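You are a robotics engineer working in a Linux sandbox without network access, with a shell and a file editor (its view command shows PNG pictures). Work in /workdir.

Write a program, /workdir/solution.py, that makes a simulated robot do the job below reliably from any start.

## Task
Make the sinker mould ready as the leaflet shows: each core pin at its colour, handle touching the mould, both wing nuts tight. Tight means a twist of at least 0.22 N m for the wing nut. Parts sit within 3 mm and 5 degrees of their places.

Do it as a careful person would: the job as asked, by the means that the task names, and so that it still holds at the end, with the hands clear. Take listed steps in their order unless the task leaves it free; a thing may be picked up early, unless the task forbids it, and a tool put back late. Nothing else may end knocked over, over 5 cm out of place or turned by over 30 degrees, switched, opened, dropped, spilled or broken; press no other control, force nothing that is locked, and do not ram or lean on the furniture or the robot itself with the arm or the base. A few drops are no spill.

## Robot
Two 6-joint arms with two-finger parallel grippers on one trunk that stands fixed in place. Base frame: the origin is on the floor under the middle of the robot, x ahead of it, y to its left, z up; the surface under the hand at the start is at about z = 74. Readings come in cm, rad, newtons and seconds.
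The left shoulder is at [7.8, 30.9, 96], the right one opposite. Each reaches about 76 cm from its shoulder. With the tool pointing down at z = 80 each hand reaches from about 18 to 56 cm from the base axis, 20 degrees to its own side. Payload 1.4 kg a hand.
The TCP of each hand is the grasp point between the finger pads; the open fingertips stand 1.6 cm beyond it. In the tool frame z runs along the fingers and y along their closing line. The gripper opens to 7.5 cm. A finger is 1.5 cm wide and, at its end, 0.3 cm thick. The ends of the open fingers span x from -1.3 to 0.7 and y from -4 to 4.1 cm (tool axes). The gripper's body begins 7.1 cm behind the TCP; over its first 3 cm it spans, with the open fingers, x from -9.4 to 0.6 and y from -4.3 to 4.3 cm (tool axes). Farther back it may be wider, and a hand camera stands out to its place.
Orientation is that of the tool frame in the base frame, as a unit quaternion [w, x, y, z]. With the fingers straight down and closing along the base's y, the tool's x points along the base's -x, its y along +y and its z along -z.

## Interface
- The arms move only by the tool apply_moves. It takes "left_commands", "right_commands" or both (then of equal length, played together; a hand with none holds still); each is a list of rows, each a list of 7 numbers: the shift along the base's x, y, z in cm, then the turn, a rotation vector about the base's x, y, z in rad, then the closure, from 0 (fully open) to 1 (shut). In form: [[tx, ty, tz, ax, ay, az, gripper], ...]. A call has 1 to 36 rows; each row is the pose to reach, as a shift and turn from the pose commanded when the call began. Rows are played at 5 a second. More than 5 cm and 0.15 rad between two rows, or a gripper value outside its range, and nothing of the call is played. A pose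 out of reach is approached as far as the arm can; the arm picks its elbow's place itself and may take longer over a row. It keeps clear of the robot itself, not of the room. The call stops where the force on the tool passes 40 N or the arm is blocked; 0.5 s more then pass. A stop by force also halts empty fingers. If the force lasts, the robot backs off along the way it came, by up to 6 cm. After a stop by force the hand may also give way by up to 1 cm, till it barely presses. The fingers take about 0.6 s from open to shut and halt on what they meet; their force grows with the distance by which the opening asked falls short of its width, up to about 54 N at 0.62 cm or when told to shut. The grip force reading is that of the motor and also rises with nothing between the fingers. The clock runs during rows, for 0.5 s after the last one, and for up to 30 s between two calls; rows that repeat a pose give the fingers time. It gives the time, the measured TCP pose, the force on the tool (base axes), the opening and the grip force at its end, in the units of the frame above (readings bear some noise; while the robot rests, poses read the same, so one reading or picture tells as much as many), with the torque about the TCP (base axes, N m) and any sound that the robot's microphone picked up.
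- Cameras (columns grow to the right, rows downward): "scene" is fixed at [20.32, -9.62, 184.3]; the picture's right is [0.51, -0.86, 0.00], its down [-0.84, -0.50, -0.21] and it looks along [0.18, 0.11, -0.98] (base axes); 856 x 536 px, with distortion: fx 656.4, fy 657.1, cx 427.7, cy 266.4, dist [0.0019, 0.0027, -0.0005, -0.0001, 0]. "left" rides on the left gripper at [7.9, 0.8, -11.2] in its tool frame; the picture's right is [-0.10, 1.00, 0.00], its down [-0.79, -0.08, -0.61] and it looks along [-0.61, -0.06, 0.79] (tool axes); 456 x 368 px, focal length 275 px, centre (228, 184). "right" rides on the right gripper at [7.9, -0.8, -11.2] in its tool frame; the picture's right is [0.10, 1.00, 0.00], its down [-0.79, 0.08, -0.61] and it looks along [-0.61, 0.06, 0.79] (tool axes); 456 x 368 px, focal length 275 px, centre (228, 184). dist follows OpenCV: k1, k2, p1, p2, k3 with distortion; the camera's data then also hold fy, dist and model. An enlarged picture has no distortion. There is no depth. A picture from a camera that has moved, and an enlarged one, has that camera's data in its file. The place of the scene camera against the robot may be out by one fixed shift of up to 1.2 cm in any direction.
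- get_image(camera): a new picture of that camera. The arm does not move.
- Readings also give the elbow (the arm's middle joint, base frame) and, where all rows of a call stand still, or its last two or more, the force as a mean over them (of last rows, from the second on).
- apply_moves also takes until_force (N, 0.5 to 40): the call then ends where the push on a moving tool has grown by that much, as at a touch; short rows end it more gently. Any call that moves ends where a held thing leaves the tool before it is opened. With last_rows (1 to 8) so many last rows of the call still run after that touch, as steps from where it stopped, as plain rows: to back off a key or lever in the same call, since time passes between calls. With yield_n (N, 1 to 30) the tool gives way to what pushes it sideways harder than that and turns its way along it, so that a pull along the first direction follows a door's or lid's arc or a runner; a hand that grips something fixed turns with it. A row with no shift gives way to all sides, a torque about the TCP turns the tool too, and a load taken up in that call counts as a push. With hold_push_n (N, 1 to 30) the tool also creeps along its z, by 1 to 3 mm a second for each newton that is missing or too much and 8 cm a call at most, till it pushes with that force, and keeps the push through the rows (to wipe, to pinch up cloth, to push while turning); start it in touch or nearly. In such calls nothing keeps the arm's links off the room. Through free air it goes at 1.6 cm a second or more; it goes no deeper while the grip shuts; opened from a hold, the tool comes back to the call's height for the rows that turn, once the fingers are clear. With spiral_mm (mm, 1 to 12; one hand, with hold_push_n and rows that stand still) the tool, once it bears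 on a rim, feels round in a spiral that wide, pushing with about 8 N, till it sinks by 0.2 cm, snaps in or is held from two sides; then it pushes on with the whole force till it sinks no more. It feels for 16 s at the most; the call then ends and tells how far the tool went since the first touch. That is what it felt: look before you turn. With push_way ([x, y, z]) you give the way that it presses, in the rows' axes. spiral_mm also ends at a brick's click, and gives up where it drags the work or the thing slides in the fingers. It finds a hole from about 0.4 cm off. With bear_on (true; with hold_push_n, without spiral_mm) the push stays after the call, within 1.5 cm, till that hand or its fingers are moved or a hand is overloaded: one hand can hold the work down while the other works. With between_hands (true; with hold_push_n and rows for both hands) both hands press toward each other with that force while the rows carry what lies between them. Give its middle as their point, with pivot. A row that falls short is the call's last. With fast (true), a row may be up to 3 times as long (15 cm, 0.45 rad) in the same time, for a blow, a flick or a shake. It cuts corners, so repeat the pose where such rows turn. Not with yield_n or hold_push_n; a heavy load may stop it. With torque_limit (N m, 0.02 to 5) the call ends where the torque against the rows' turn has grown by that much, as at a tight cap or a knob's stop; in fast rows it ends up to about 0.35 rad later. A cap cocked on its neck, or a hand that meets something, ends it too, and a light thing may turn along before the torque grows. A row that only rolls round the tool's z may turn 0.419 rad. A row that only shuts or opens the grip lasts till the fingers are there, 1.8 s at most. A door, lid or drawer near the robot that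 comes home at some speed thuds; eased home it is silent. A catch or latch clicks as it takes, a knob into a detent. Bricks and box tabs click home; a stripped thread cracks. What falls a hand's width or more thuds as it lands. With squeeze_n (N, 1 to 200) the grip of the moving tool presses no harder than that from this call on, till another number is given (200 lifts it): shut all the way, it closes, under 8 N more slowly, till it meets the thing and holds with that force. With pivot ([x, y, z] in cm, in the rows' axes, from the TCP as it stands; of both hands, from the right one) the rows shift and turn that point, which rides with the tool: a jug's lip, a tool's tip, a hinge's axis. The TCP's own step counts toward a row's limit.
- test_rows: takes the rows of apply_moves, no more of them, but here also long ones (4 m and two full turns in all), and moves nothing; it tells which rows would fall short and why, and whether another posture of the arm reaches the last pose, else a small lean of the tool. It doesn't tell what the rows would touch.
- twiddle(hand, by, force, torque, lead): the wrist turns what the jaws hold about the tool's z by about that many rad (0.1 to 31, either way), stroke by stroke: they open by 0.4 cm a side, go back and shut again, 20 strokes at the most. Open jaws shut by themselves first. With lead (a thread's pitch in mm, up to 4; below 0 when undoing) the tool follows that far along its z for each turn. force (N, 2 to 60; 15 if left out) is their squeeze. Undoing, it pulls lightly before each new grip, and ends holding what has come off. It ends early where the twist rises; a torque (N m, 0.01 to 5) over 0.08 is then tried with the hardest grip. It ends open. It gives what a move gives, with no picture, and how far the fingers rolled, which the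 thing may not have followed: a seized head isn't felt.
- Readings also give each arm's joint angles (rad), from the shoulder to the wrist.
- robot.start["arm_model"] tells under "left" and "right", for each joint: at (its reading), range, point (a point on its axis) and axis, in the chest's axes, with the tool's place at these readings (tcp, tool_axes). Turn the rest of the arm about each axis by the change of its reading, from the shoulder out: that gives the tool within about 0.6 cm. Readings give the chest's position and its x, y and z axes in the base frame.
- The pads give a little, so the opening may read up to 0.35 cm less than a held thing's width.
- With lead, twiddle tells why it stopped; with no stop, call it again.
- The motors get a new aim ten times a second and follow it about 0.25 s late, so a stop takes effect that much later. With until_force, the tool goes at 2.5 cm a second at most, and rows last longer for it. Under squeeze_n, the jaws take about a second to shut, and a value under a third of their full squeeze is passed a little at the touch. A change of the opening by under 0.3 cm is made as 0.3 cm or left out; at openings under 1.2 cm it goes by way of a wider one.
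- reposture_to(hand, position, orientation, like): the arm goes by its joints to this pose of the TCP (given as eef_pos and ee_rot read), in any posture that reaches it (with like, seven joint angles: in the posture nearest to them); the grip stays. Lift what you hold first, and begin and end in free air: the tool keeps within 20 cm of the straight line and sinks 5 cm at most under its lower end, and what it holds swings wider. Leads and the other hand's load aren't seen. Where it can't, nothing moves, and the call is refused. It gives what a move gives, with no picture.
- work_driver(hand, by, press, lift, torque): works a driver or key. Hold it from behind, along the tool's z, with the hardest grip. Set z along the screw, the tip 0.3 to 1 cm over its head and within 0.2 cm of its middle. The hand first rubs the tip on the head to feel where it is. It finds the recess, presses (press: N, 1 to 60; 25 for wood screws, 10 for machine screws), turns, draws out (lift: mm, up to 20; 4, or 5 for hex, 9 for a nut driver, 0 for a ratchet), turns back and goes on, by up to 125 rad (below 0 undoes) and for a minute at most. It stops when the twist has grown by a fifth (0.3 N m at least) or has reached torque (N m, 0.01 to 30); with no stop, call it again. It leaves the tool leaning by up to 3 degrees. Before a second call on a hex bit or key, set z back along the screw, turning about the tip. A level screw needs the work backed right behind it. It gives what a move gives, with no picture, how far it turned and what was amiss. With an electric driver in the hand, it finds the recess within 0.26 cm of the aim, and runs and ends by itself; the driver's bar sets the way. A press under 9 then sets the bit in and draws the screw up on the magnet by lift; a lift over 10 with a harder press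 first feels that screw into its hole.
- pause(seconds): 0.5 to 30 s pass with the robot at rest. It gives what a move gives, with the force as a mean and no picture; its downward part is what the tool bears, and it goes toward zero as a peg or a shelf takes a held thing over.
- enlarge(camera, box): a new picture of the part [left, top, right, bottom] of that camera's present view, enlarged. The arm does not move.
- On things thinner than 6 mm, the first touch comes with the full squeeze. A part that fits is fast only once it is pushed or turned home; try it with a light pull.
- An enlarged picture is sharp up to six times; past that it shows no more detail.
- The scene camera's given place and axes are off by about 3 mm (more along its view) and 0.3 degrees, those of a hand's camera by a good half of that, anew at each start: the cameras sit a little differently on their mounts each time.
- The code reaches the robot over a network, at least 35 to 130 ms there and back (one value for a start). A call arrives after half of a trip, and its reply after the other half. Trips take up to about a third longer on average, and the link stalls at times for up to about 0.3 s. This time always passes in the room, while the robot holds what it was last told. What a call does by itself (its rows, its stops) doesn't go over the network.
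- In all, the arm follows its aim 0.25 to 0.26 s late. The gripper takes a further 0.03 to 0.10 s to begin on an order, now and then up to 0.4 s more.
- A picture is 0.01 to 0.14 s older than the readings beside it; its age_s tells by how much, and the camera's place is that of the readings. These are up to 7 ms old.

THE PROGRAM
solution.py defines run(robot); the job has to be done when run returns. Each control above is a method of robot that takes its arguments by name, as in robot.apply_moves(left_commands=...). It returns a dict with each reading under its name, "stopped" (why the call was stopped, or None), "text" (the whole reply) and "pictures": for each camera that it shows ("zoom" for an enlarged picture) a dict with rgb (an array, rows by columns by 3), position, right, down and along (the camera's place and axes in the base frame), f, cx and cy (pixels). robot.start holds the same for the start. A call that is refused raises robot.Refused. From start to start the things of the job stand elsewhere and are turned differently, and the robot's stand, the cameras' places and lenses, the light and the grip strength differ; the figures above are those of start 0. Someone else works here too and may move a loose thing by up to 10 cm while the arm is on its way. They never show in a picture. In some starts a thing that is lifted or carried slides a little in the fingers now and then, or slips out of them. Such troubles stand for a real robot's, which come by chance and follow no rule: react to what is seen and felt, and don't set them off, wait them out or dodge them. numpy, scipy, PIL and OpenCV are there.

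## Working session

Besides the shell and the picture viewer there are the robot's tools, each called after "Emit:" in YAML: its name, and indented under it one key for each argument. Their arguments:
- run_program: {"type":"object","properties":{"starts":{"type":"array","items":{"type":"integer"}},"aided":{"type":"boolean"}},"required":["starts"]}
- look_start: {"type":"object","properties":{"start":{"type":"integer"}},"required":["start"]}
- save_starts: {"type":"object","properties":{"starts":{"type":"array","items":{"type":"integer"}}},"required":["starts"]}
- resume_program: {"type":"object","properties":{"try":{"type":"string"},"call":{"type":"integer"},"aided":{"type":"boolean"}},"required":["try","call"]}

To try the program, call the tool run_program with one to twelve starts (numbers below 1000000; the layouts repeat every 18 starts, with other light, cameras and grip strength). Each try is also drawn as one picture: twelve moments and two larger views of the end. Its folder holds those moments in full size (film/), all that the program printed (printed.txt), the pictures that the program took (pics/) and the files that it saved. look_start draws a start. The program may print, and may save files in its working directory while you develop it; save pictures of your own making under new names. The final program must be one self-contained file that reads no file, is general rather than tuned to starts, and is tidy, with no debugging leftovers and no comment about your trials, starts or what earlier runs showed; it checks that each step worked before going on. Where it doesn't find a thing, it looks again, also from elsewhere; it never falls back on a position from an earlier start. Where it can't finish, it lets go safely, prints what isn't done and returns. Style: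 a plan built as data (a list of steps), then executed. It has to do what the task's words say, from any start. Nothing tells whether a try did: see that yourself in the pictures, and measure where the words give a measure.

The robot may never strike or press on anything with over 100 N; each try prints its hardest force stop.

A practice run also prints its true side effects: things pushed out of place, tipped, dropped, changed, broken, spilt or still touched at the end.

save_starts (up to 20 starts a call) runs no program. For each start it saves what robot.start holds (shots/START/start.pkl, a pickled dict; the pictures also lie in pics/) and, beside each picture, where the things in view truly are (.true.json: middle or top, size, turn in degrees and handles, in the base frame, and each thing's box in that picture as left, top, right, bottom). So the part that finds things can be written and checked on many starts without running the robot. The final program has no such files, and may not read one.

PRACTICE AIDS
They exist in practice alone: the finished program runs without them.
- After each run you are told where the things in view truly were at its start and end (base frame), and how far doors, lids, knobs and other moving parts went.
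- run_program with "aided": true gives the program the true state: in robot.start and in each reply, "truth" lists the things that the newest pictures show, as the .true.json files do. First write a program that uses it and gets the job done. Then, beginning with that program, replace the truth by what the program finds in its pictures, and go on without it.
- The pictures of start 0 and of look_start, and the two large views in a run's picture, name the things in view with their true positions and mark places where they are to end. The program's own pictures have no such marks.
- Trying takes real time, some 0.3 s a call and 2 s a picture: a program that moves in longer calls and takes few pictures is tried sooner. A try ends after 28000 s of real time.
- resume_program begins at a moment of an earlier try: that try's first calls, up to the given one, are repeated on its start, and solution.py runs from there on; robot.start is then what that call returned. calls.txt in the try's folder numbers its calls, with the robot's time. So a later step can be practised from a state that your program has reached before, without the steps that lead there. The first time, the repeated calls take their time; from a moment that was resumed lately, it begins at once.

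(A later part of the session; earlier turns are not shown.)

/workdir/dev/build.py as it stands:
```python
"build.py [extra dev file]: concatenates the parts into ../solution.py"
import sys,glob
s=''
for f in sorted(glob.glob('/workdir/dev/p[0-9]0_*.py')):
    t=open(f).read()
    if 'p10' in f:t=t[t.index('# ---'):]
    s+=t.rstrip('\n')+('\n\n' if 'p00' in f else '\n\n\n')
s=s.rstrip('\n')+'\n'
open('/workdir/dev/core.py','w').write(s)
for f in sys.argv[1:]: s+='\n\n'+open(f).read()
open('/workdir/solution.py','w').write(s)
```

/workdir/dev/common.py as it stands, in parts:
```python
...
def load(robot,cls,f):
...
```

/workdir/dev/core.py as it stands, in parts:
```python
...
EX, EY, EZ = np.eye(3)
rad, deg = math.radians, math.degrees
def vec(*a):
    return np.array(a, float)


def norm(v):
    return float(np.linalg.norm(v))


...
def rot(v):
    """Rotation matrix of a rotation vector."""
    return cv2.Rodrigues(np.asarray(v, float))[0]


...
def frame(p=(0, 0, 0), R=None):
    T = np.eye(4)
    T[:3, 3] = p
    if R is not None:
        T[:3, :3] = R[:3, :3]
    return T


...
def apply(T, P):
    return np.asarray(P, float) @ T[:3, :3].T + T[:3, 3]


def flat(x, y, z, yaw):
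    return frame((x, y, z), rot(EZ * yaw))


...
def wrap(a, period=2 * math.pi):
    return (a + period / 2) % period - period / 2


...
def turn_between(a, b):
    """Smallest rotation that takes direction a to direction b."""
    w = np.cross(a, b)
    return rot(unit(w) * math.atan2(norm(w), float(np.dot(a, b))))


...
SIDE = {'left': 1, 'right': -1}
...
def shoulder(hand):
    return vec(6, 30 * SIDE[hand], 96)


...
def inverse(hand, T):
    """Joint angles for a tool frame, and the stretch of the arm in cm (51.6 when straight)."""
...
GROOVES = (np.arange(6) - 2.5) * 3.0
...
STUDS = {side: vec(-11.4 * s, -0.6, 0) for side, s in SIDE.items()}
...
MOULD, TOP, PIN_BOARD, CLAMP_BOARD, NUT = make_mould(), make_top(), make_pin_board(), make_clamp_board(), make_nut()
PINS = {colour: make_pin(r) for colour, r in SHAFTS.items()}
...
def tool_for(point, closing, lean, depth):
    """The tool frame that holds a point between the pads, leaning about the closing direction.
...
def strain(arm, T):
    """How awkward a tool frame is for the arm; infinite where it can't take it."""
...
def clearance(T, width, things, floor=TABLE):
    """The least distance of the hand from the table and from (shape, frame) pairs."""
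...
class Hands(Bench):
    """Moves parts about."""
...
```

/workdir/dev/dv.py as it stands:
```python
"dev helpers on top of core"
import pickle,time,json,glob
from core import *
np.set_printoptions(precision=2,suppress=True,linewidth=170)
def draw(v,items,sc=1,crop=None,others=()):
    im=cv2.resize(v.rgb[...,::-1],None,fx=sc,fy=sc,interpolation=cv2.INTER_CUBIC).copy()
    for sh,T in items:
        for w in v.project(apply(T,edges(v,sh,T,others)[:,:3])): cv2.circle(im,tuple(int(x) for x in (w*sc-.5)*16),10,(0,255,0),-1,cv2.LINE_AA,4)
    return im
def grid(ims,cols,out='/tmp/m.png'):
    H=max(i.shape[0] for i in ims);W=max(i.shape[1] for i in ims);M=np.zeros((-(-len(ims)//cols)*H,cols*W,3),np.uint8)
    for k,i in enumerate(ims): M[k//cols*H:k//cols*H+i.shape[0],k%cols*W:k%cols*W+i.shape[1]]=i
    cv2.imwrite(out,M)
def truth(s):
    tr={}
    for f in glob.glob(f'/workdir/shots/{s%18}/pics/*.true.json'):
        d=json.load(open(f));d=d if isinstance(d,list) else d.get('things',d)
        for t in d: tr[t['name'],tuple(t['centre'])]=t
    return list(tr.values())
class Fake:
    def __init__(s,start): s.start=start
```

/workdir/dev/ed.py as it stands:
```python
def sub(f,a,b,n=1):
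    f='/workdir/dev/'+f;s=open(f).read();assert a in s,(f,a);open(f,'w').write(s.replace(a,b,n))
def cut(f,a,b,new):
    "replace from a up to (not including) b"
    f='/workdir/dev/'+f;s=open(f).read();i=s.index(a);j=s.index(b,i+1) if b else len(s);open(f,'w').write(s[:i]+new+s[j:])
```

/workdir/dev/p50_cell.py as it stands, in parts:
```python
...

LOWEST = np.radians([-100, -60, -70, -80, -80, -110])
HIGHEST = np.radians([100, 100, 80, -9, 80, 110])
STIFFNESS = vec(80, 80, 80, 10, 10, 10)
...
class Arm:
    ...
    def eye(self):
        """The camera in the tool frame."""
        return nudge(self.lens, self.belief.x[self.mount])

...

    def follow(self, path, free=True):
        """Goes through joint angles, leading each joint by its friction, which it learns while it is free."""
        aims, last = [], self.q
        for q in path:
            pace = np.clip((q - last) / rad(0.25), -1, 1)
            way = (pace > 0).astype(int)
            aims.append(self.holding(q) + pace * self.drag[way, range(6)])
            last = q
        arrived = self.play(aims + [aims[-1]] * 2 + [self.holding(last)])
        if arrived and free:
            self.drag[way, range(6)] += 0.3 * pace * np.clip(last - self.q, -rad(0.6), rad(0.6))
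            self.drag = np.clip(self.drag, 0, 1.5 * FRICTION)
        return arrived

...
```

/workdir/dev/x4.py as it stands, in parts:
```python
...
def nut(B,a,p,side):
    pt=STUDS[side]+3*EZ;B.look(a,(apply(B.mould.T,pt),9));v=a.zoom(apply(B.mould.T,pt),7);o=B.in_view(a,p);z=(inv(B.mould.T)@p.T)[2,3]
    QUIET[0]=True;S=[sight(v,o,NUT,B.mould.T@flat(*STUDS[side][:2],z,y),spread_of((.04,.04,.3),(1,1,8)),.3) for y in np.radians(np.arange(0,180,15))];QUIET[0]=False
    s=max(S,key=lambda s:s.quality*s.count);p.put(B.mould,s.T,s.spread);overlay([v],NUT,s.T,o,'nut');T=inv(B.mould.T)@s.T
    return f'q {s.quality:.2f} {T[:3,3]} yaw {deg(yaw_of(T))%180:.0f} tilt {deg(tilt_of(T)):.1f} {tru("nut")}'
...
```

Emit:
resume_program:
  try: "021_start14"
  call: 822
  aided: true

```text
start 14: the program ran to its end; ended at 1093 s after 24 calls; force stops 0; side effects: none; picture: runs/022_start14/film.png
truly, at the start (base frame, cm): sinker mould middle [48.4, -4.5, 77.1], turned -85.0 degrees; blue core pin middle [46.8, 25.4, 76.8], turned -89.0 degrees; red core pin middle [46.7, 29.0, 76.8], turned -89.0 degrees; yellow core pin middle [46.7, 32.6, 76.8], turned -89.0 degrees; red core pin middle [47.0, 14.6, 76.8], turned -89.0 degrees; blue core pin middle [46.9, 21.8, 76.8], turned -89.0 degrees; yellow core pin middle [47.0, 18.2, 76.8], turned -89.0 degrees; brass dowel middle [55.3, 27.7, 76.6], turned 91.0 degrees; brass dowel middle [37.2, 3.1, 75.4], turned 25.0 degrees; mould top middle [55.9, -36.2, 76.9], turned -89.0 degrees; thick washer middle [46.7, -26.3, 76.1], turned 91.0 degrees; thick washer middle [46.8, -31.3, 76.1], turned 91.0 degrees; wing nut middle [45.3, -35.9, 76.2], turned 48.0 degrees; wing nut middle [49.8, -50.7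, 75.0], turned -167.0 degrees; pin board middle [48.2, 23.6, 75.5], turned -89.0 degrees; clamp board middle [51.4, -36.2, 75.2], turned -89.0 degrees
truly, at the end (base frame, cm): sinker mould middle [48.4, -4.5, 77.1], turned -85.0 degrees; blue core pin middle [48.6, 3.0, 77.0], turned -85.0 degrees; red core pin middle [48.9, 0.0, 77.0], turned -85.0 degrees; yellow core pin middle [49.1, -3.0, 77.0], turned -85.0 degrees; red core pin middle [49.4, -5.9, 77.0], turned -86.0 degrees; blue core pin middle [49.7, -8.9, 77.0], turned -86.0 degrees; yellow core pin middle [49.9, -11.9, 77.0], turned -85.0 degrees; brass dowel middle [53.0, -14.0, 76.8], turned -5.0 degrees; brass dowel middle [51.3, 5.5, 76.8], turned 62.0 degrees; mould top middle [50.6, -4.3, 77.7], turned -85.0 degrees; thick washer middle [48.9, 6.9, 78.6], turned 96.0 degrees; thick washer middle [50.7, -19.9, 74.2], turned 169.0 degrees; wing nut middle [50.9, -15.7, 80.4], turned -86.0 degrees; wing nut middle [49.8, -50.7, 75.0], turned -167.0 degrees; clamp board middle [51.4, -36.2, 75.2], turned -89.0 degrees; leaflet middle [77.6, -8.8, 87.3], turned -99.0 degrees
calls 846 real 112 s cpu 1
```

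```bash
cd /workdir/runs/022_start14; grep -v "fix \|sight" log.txt | cut -c1-320 | head -70
```

```text
[822 10s] grab [ 21.93  58.65 -34.81 -23.83   0.   -58.56]
[829 15s] gripped aim-q [0.05 0.07 0.01 0.07 0.06 0.16] T [-0.05  0.04 -0.04] w 1.56 q6 -59
[830 16s] turn aim-q [-0.45  1.4  -1.45  0.51 -0.16  1.28] T [-0.07  0.33  0.14] w 1.56 q6 -46 [([11.38, -0.59, 3.5], 0, 153)]
[831 17s] turn aim-q [-0.37  1.62 -1.82  0.61 -0.26  1.31] T [-0.06  0.3   0.14] w 1.56 q6 -32 [([11.38, -0.59, 3.5], 0, 138)]
[832 19s] turn aim-q [-0.41  1.45 -1.49  0.32 -0.14  1.31] T [0.07 0.19 0.13] w 1.56 q6 -19 [([11.38, -0.59, 3.5], 0, 124)]
[833 21s] turn aim-q [-0.35  0.7  -0.75 -0.33 -0.15  1.04] T [ 0.04 -0.11  0.09] w 1.56 q6 -6 [([11.38, -0.59, 3.5], 0, 110)]
[834 23s] turn aim-q [-0.35 -1.68  0.89 -1.06 -0.04  0.95] T [ 0.04 -0.16  0.1 ] w 1.56 q6 8 [([11.38, -0.59, 3.5], 0, 95)]
[835 24s] back aim-q [ 0.32  0.11 -0.42  0.58  0.12 -0.99] T [ 0.   -0.02 -0.1 ] w 1.56 q6 -6 [([11.38, -0.59, 3.5], 0, 110)]
[836 26s] back aim-q [ 0.48 -1.8   1.1  -0.91  0.1  -1.2 ] T [ 0.02 -0.03 -0.09] w 1.56 q6 -19 [([11.38, -0.59, 3.5], 0, 124)]
[837 63s]   ! twiddle fingers rolled: 1.047 / strokes: 3
[837 63s] tw 1024.0 [ 12.3   50.67 -16.64 -35.41   1.99 107.48] 7.5 [([11.38, -0.59, 3.4], 0, 10)]
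[838 85s]   ! twiddle fingers rolled: 0.052 / strokes: 3 / stopped: the arm has no room for the strokes
[838 85s] tw 1053.6 [ 12.49  49.1  -13.67 -34.7    2.61 117.09] 1.64 [([11.38, -0.59, 3.4], 0, 0)]
[839 107s]   ! twiddle fingers rolled: 0.052 / strokes: 3 / stopped: the arm has no room for the strokes
[839 107s] tw 1085.7 [ 12.64  50.1  -15.52 -33.3    3.51 116.98] 1.64 [([11.38, -0.59, 3.4], 0, -1)]
[846 112s] end q 0.89 [11.42 -0.51  2.58] yaw 178 tilt 1.1 [([11.38, -0.59, 3.4], 0, -1)]
```

```bash
cd /workdir/dev
cat > t4.py <<'E'
from dv import *
B=Hands(Fake(pickle.load(open('../shots/0/start.pkl','rb'))));a=B.arms['right']
for D in(46,49,52,55,58,61,64):
    o=f'{D}: '
    for lean in(0,12,24,32,40,46):
        ok=[p for p in range(-130,131,5) if strain(a,tool_for(vec(6+D,-30,79.8),rot(EZ*rad(p))[:,1],rad(lean),.55))<math.inf]
        o+=f' {lean}:'+(f'[{min(ok)},{max(ok)}]{"" if len(ok)==(max(ok)-min(ok))//5+1 else "gap"}' if ok else '-')
    print(o)
for s in range(18):
    m=[t for t in truth(s) if t['name']=='sinker mould'][0];M=flat(*m['centre'][:2],77,rad(m['yaw']))@frame((0,2.1,0))
    print(s,[round(min(norm((apply(M,STUDS[k])-shoulder(h))[:2]) for h in SIDE)) for k in SIDE],end='; ')
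E
./r t4.py
```

```text
46:  0:[-110,110] 12:[-105,105] 24:[-100,100] 32:[-95,95]gap 40:[-95,90]gap 46:[-90,90]gap
49:  0:[-110,110]gap 12:[-105,105] 24:[-100,100] 32:[-95,95]gap 40:[-90,90]gap 46:[-85,85]gap
52:  0:[-110,110]gap 12:[-70,70] 24:[-85,85] 32:[-80,80] 40:[-80,80]gap 46:[-80,80]gap
55:  0:- 12:- 24:[-55,55] 32:[-65,65] 40:[-70,70]gap 46:[-70,70]gap
58:  0:- 12:- 24:- 32:[-45,45] 40:[-55,55]gap 46:[-60,60]gap
61:  0:- 12:- 24:- 32:[-15,15] 40:[-40,40] 46:[-50,50]gap
64:  0:- 12:- 24:- 32:- 40:[-20,20] 46:[-35,35]gap
0 [48, 44]; 1 [46, 51]; 2 [52, 46]; 3 [47, 41]; 4 [48, 40]; 5 [49, 43]; 6 [52, 52]; 7 [48, 50]; 8 [53, 55]; 9 [51, 49]; 10 [51, 46]; 11 [51, 49]; 12 [55, 54]; 13 [64, 58]; 14 [49, 47]; 15 [54, 54]; 16 [44, 44]; 17 [43, 48]; 
```

```bash
cd /workdir/dev; cat > t4.py <<'E'
from dv import *
s=pickle.load(open('../shots/0/start.pkl','rb'))
m=s['arm_model']['right'];print([np.degrees(j['range']).round(0).tolist() for j in (m['joints'] if 'joints' in m else m)])
for D,lean in((55,40),(58,40),(64,46)):
    print([np.degrees(inverse('right',tool_for(vec(6+D,-30,79.8),rot(EZ*rad(p))[:,1],rad(lean),.55))[0]).round(0).tolist() for p in(0,20,50)])
E
./r t4.py
```

```text
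  File "/workdir/dev/t4.py", line 3, in <module>
    m=s['arm_model']['right'];print([np.degrees(j['range']).round(0).tolist() for j in (m['joints'] if 'joints' in m else m)])
                                                ~^^^^^^^^^
TypeError: string indices must be integers, not 'str'
```

```bash
cd /workdir/dev; cat > t4.py <<'E'
from dv import *
s=pickle.load(open('../shots/0/start.pkl','rb'))
m=s['arm_model']['right'];print([(k,np.degrees(v['range']).round(0).tolist()) for k,v in m.items() if isinstance(v,dict) and 'range' in v] if isinstance(m,dict) else m)
for D,lean in((55,40),(58,40),(64,46)):
    print([np.degrees(inverse('right',tool_for(vec(6+D,-30,79.8),rot(EZ*rad(p))[:,1],rad(lean),.55))[0]).round(0).tolist() for p in(0,20,50)])
E
./r t4.py
```

```text
[]
[[0.0, 45.0, -1.0, -84.0, 0.0, 0.0], [-3.0, 46.0, -4.0, -80.0, 15.0, -18.0], [-7.0, 54.0, -21.0, -58.0, 33.0, -50.0]]
[[0.0, 51.0, -12.0, -79.0, 0.0, 0.0], [-3.0, 52.0, -16.0, -74.0, 15.0, -18.0], [-7.0, 63.0, -37.0, -50.0, 32.0, -49.0]]
[[0.0, 61.0, -29.0, -78.0, 0.0, 0.0], [-3.0, 64.0, -34.0, -73.0, 17.0, -17.0], [-7.0, 84.0, -76.0, -37.0, 37.0, -47.0]]
```

```bash
cd /workdir/dev; python -c "
import pickle,numpy as np
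m=pickle.load(open('../shots/0/start.pkl','rb'))['arm_model']['right']
print(type(m),list(m)[:5]); import re; print([np.degrees(eval(x)).round().tolist() for x in re.findall(r\"range': (\[[^\]]*\])\",str(m))] or str(m)[:500])"
```

```text
<class 'dict'> ['at', 'range', 'point', 'axis', 'slides']Traceback (most recent call last):
  File "<string>", line 4, in <module>
    print(type(m),list(m)[:5]); import re; print([np.degrees(eval(x)).round().tolist() for x in re.findall(r"range': (\[[^\]]*\])",str(m))] or str(m)[:500])
                                                             ~~~~^^^
  File "<string>", line 1
    [[-2.58309, 3.01942]
    ^
SyntaxError: '[' was never closed
```

```bash
cd /workdir/dev; python -c "
import pickle,numpy as np
m=pickle.load(open('../shots/0/start.pkl','rb'))['arm_model']['right'];print(np.degrees(m['range']).round().tolist())"
```

```text
[[-148.0, 173.0], [-88.0, 118.0], [0.0, 0.0], [2.0, 175.0], [-88.0, 88.0], [2.0, 178.0], [-118.0, 118.0]]
```

```bash
cd /workdir/dev; python - <<'E'
from ed import *
sub('p50_cell.py','[-100, -60, -70, -80, -80, -110]','[-100, -60, -70, -130, -80, -114]')
sub('p50_cell.py','[100, 100, 80, -9, 80, 110]','[100, 100, 80, -8, 80, 114]')
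sub('p50_cell.py','''    def follow(self, path, free=True):''','''    def follow(self, path, free=True, **options):''')
open('p92_nuts.py','w').write('''# ---------------------------------------------------------------- screwing the wing nuts

NOTCH = rad(6)
PITCH = 0.125


def hub_grip(nut, heading, lean):
    """The tool frame that holds an upright nut by its hub."""
    return tool_for(nut[:3, 3] + 0.65 * EZ, rot(EZ * heading)[:, 1], lean, 0.45)


class Wrench:
    """The strokes that an arm can make round a stud. A heading is counted in notches."""

    def __init__(self, arm, seat, things):
        self.arm, self.sweeps, self.leeway = arm, {}, {}
        for lean in np.radians([0, 8, 15, 22, 28, 34, 40, 46]):
            grips = [hub_grip(seat, k * NOTCH, lean) for k in range(60)]
            free = [strain(arm, T) < math.inf and clearance(T, 2.0, things) > 0.05 for T in grips]
            self.sweeps[lean] = [next(n for n in range(61) if n == 60 or not free[k - n]) - 1 for k in range(60)]
            self.leeway[lean] = [k for k in range(-7, 8)
                                 if clearance(hub_grip(np.eye(4), k * NOTCH, lean), 1.75, [(NUT, np.eye(4))], -1) > 0]

    def strokes(self, wings):
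        """(notches to turn, heading, lean) of the strokes that can begin with the wings at a heading."""
        return [(sweeps[(wings + half + off) % 60], wings + half + off, lean)
                for lean, sweeps in self.sweeps.items() for half in (0, 30) for off in self.leeway[lean]]

    def longest(self, wings):
        return max(self.strokes(wings), key=lambda s: min(s[0], 32) - 4 * abs(s[2] - rad(15)) - 0.3 * abs(wrap(s[1] - wings, 30)))

    def worth(self):
        """The mean number of notches to a stroke, or 0 where the wings can get out of reach."""
        turns = [self.longest(wings)[0] for wings in range(30)]
        return float(np.mean(turns)) * (min(turns) > 0)
''')
E
cat > t4.py <<'E'
from dv import *
B=Hands(Fake(pickle.load(open('../shots/0/start.pkl','rb'))))
for s in(14,2,6,8,12,15,13):
    m=[t for t in truth(s) if t['name']=='sinker mould'][0];M=flat(*m['centre'][:2],77,rad(m['yaw']))@frame((0,2.1,0))
    for k in SIDE:
        th=[(MOULD,M),(TOP,M),(NUT,M@frame(STUDS['left' if k=='right' else 'right']+2.5*EZ))]+[(PINS['red'],M@frame((x,-2.8,0),turn_between(EZ,EY))) for x in GROOVES]
        t=time.time();W=max((Wrench(a,M@frame(STUDS[k]+1.8*EZ),th) for a in B.arms.values()),key=Wrench.worth)
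        print(s,k,W.arm.hand,round(W.worth(),1),[(W.longest(w)[0],round(deg(W.longest(w)[2]))) for w in range(0,30,3)],round(time.time()-t,1))
print({round(deg(l)):(v[0],v[-1]) for l,v in W.leeway.items()})
E
python build.py; ./r t4.py
```

```text
Traceback (most recent call last):
  File "/workdir/dev/t4.py", line 7, in <module>
    t=time.time();W=max((Wrench(a,M@frame(STUDS[k]+1.8*EZ),th) for a in B.arms.values()),key=Wrench.worth)
                                                                                             ^^^^^^
NameError: name 'Wrench' is not defined. Did you mean: 'Bench'?
```

```bash
cd /workdir/dev; ls -la; cat build.py; cat r; cat ed.py; wc -l p*.py
```

```text
total 308
drwxr-xr-x 3 agent agent  4096 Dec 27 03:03 .
drwxr-xr-x 7 agent agent  4096 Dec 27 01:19 ..
drwxr-xr-x 2 agent agent  4096 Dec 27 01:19 __pycache__
-rw-r--r-- 1 agent agent  1814 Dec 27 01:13 armerr.py
-rw-r--r-- 1 agent agent  2564 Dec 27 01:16 armfit.py
-rw-r--r-- 1 agent agent  5026 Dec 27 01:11 ba.py
-rw-r--r-- 1 agent agent   425 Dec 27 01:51 build.py
-rw-r--r-- 1 agent agent  3404 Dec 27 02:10 common.py
-rw-r--r-- 1 agent agent 77898 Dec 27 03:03 core.py
-rw-r--r-- 1 agent agent  3272 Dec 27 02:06 dbg.py
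-rw-r--r-- 1 agent agent  1035 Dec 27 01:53 dv.py
-rw-r--r-- 1 agent agent   305 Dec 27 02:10 ed.py
-rw-r--r-- 1 agent agent  4624 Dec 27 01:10 edges0.py
-rw-r--r-- 1 agent agent   947 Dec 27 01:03 kin0.py
-rw-r--r-- 1 agent agent  3037 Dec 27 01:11 lib0.py
-rw-r--r-- 1 agent agent  1128 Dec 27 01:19 lib1.py
-rw-r--r-- 1 agent agent   641 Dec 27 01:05 mont.py
-rw-r--r-- 1 agent agent  1117 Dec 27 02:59 nutx.py
-rw-r--r-- 1 agent agent   517 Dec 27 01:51 p00_head.py
-rw-r--r-- 1 agent agent  1893 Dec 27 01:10 p10_geom.py
-rw-r--r-- 1 agent agent  2617 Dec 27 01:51 p20_arm.py
-rw-r--r-- 1 agent agent 12607 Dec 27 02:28 p30_vision.py
-rw-r--r-- 1 agent agent  7355 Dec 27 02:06 p40_shapes.py
-rw-r--r-- 1 agent agent 13204 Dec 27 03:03 p50_cell.py
-rw-r--r-- 1 agent agent  8313 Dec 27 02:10 p60_find.py
-rw-r--r-- 1 agent agent  9284 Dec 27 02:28 p70_parts.py
-rw-r--r-- 1 agent agent 15378 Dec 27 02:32 p80_work.py
-rw-r--r-- 1 agent agent  6758 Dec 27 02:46 p90_hands.py
-rw-r--r-- 1 agent agent  1755 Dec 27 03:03 p92_nuts.py
-rw-r--r-- 1 agent agent   685 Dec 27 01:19 pl.py
-rw-r--r-- 1 agent agent  2975 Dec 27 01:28 pm.py
-rwxr-xr-x 1 agent agent    65 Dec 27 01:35 r
-rw-r--r-- 1 agent agent  1025 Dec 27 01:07 rect.py
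-rw-r--r-- 1 agent agent   719 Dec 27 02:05 t1.py
-rw-r--r-- 1 agent agent   528 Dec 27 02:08 t2.py
-rw-r--r-- 1 agent agent   481 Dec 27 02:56 t3.py
-rw-r--r-- 1 agent agent   731 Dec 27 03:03 t4.py
-rw-r--r-- 1 agent agent  1141 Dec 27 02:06 x1.py
-rw-r--r-- 1 agent agent  2061 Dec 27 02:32 x2.py
-rw-r--r-- 1 agent agent  1598 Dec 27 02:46 x3.py
-rw-r--r-- 1 agent agent  2217 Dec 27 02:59 x4.py
"build.py [extra dev file]: concatenates the parts into ../solution.py"
import sys,glob
s=''
for f in sorted(glob.glob('/workdir/dev/p[0-9]0_*.py')):
    t=open(f).read()
    if 'p10' in f:t=t[t.index('# ---'):]
    s+=t.rstrip('\n')+('\n\n' if 'p00' in f else '\n\n\n')
s=s.rstrip('\n')+'\n'
open('/workdir/dev/core.py','w').write(s)
for f in sys.argv[1:]: s+='\n\n'+open(f).read()
open('/workdir/solution.py','w').write(s)
#!/bin/bash
PYTHONPATH=/workdir/dev:$PYTHONPATH exec python "$@"
def sub(f,a,b,n=1):
    f='/workdir/dev/'+f;s=open(f).read();assert a in s,(f,a);open(f,'w').write(s.replace(a,b,n))
def cut(f,a,b,new):
    "replace from a up to (not including) b"
    f='/workdir/dev/'+f;s=open(f).read();i=s.index(a);j=s.index(b,i+1) if b else len(s);open(f,'w').write(s[:i]+new+s[j:])
   16 p00_head.py
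   84 p10_geom.py
   57 p20_arm.py
  257 p30_vision.py
  137 p40_shapes.py
  267 p50_cell.py
  166 p60_find.py
  207 p70_parts.py
  286 p80_work.py
  140 p90_hands.py
   35 p92_nuts.py
    9 pl.py
   47 pm.py
 1708 total
```

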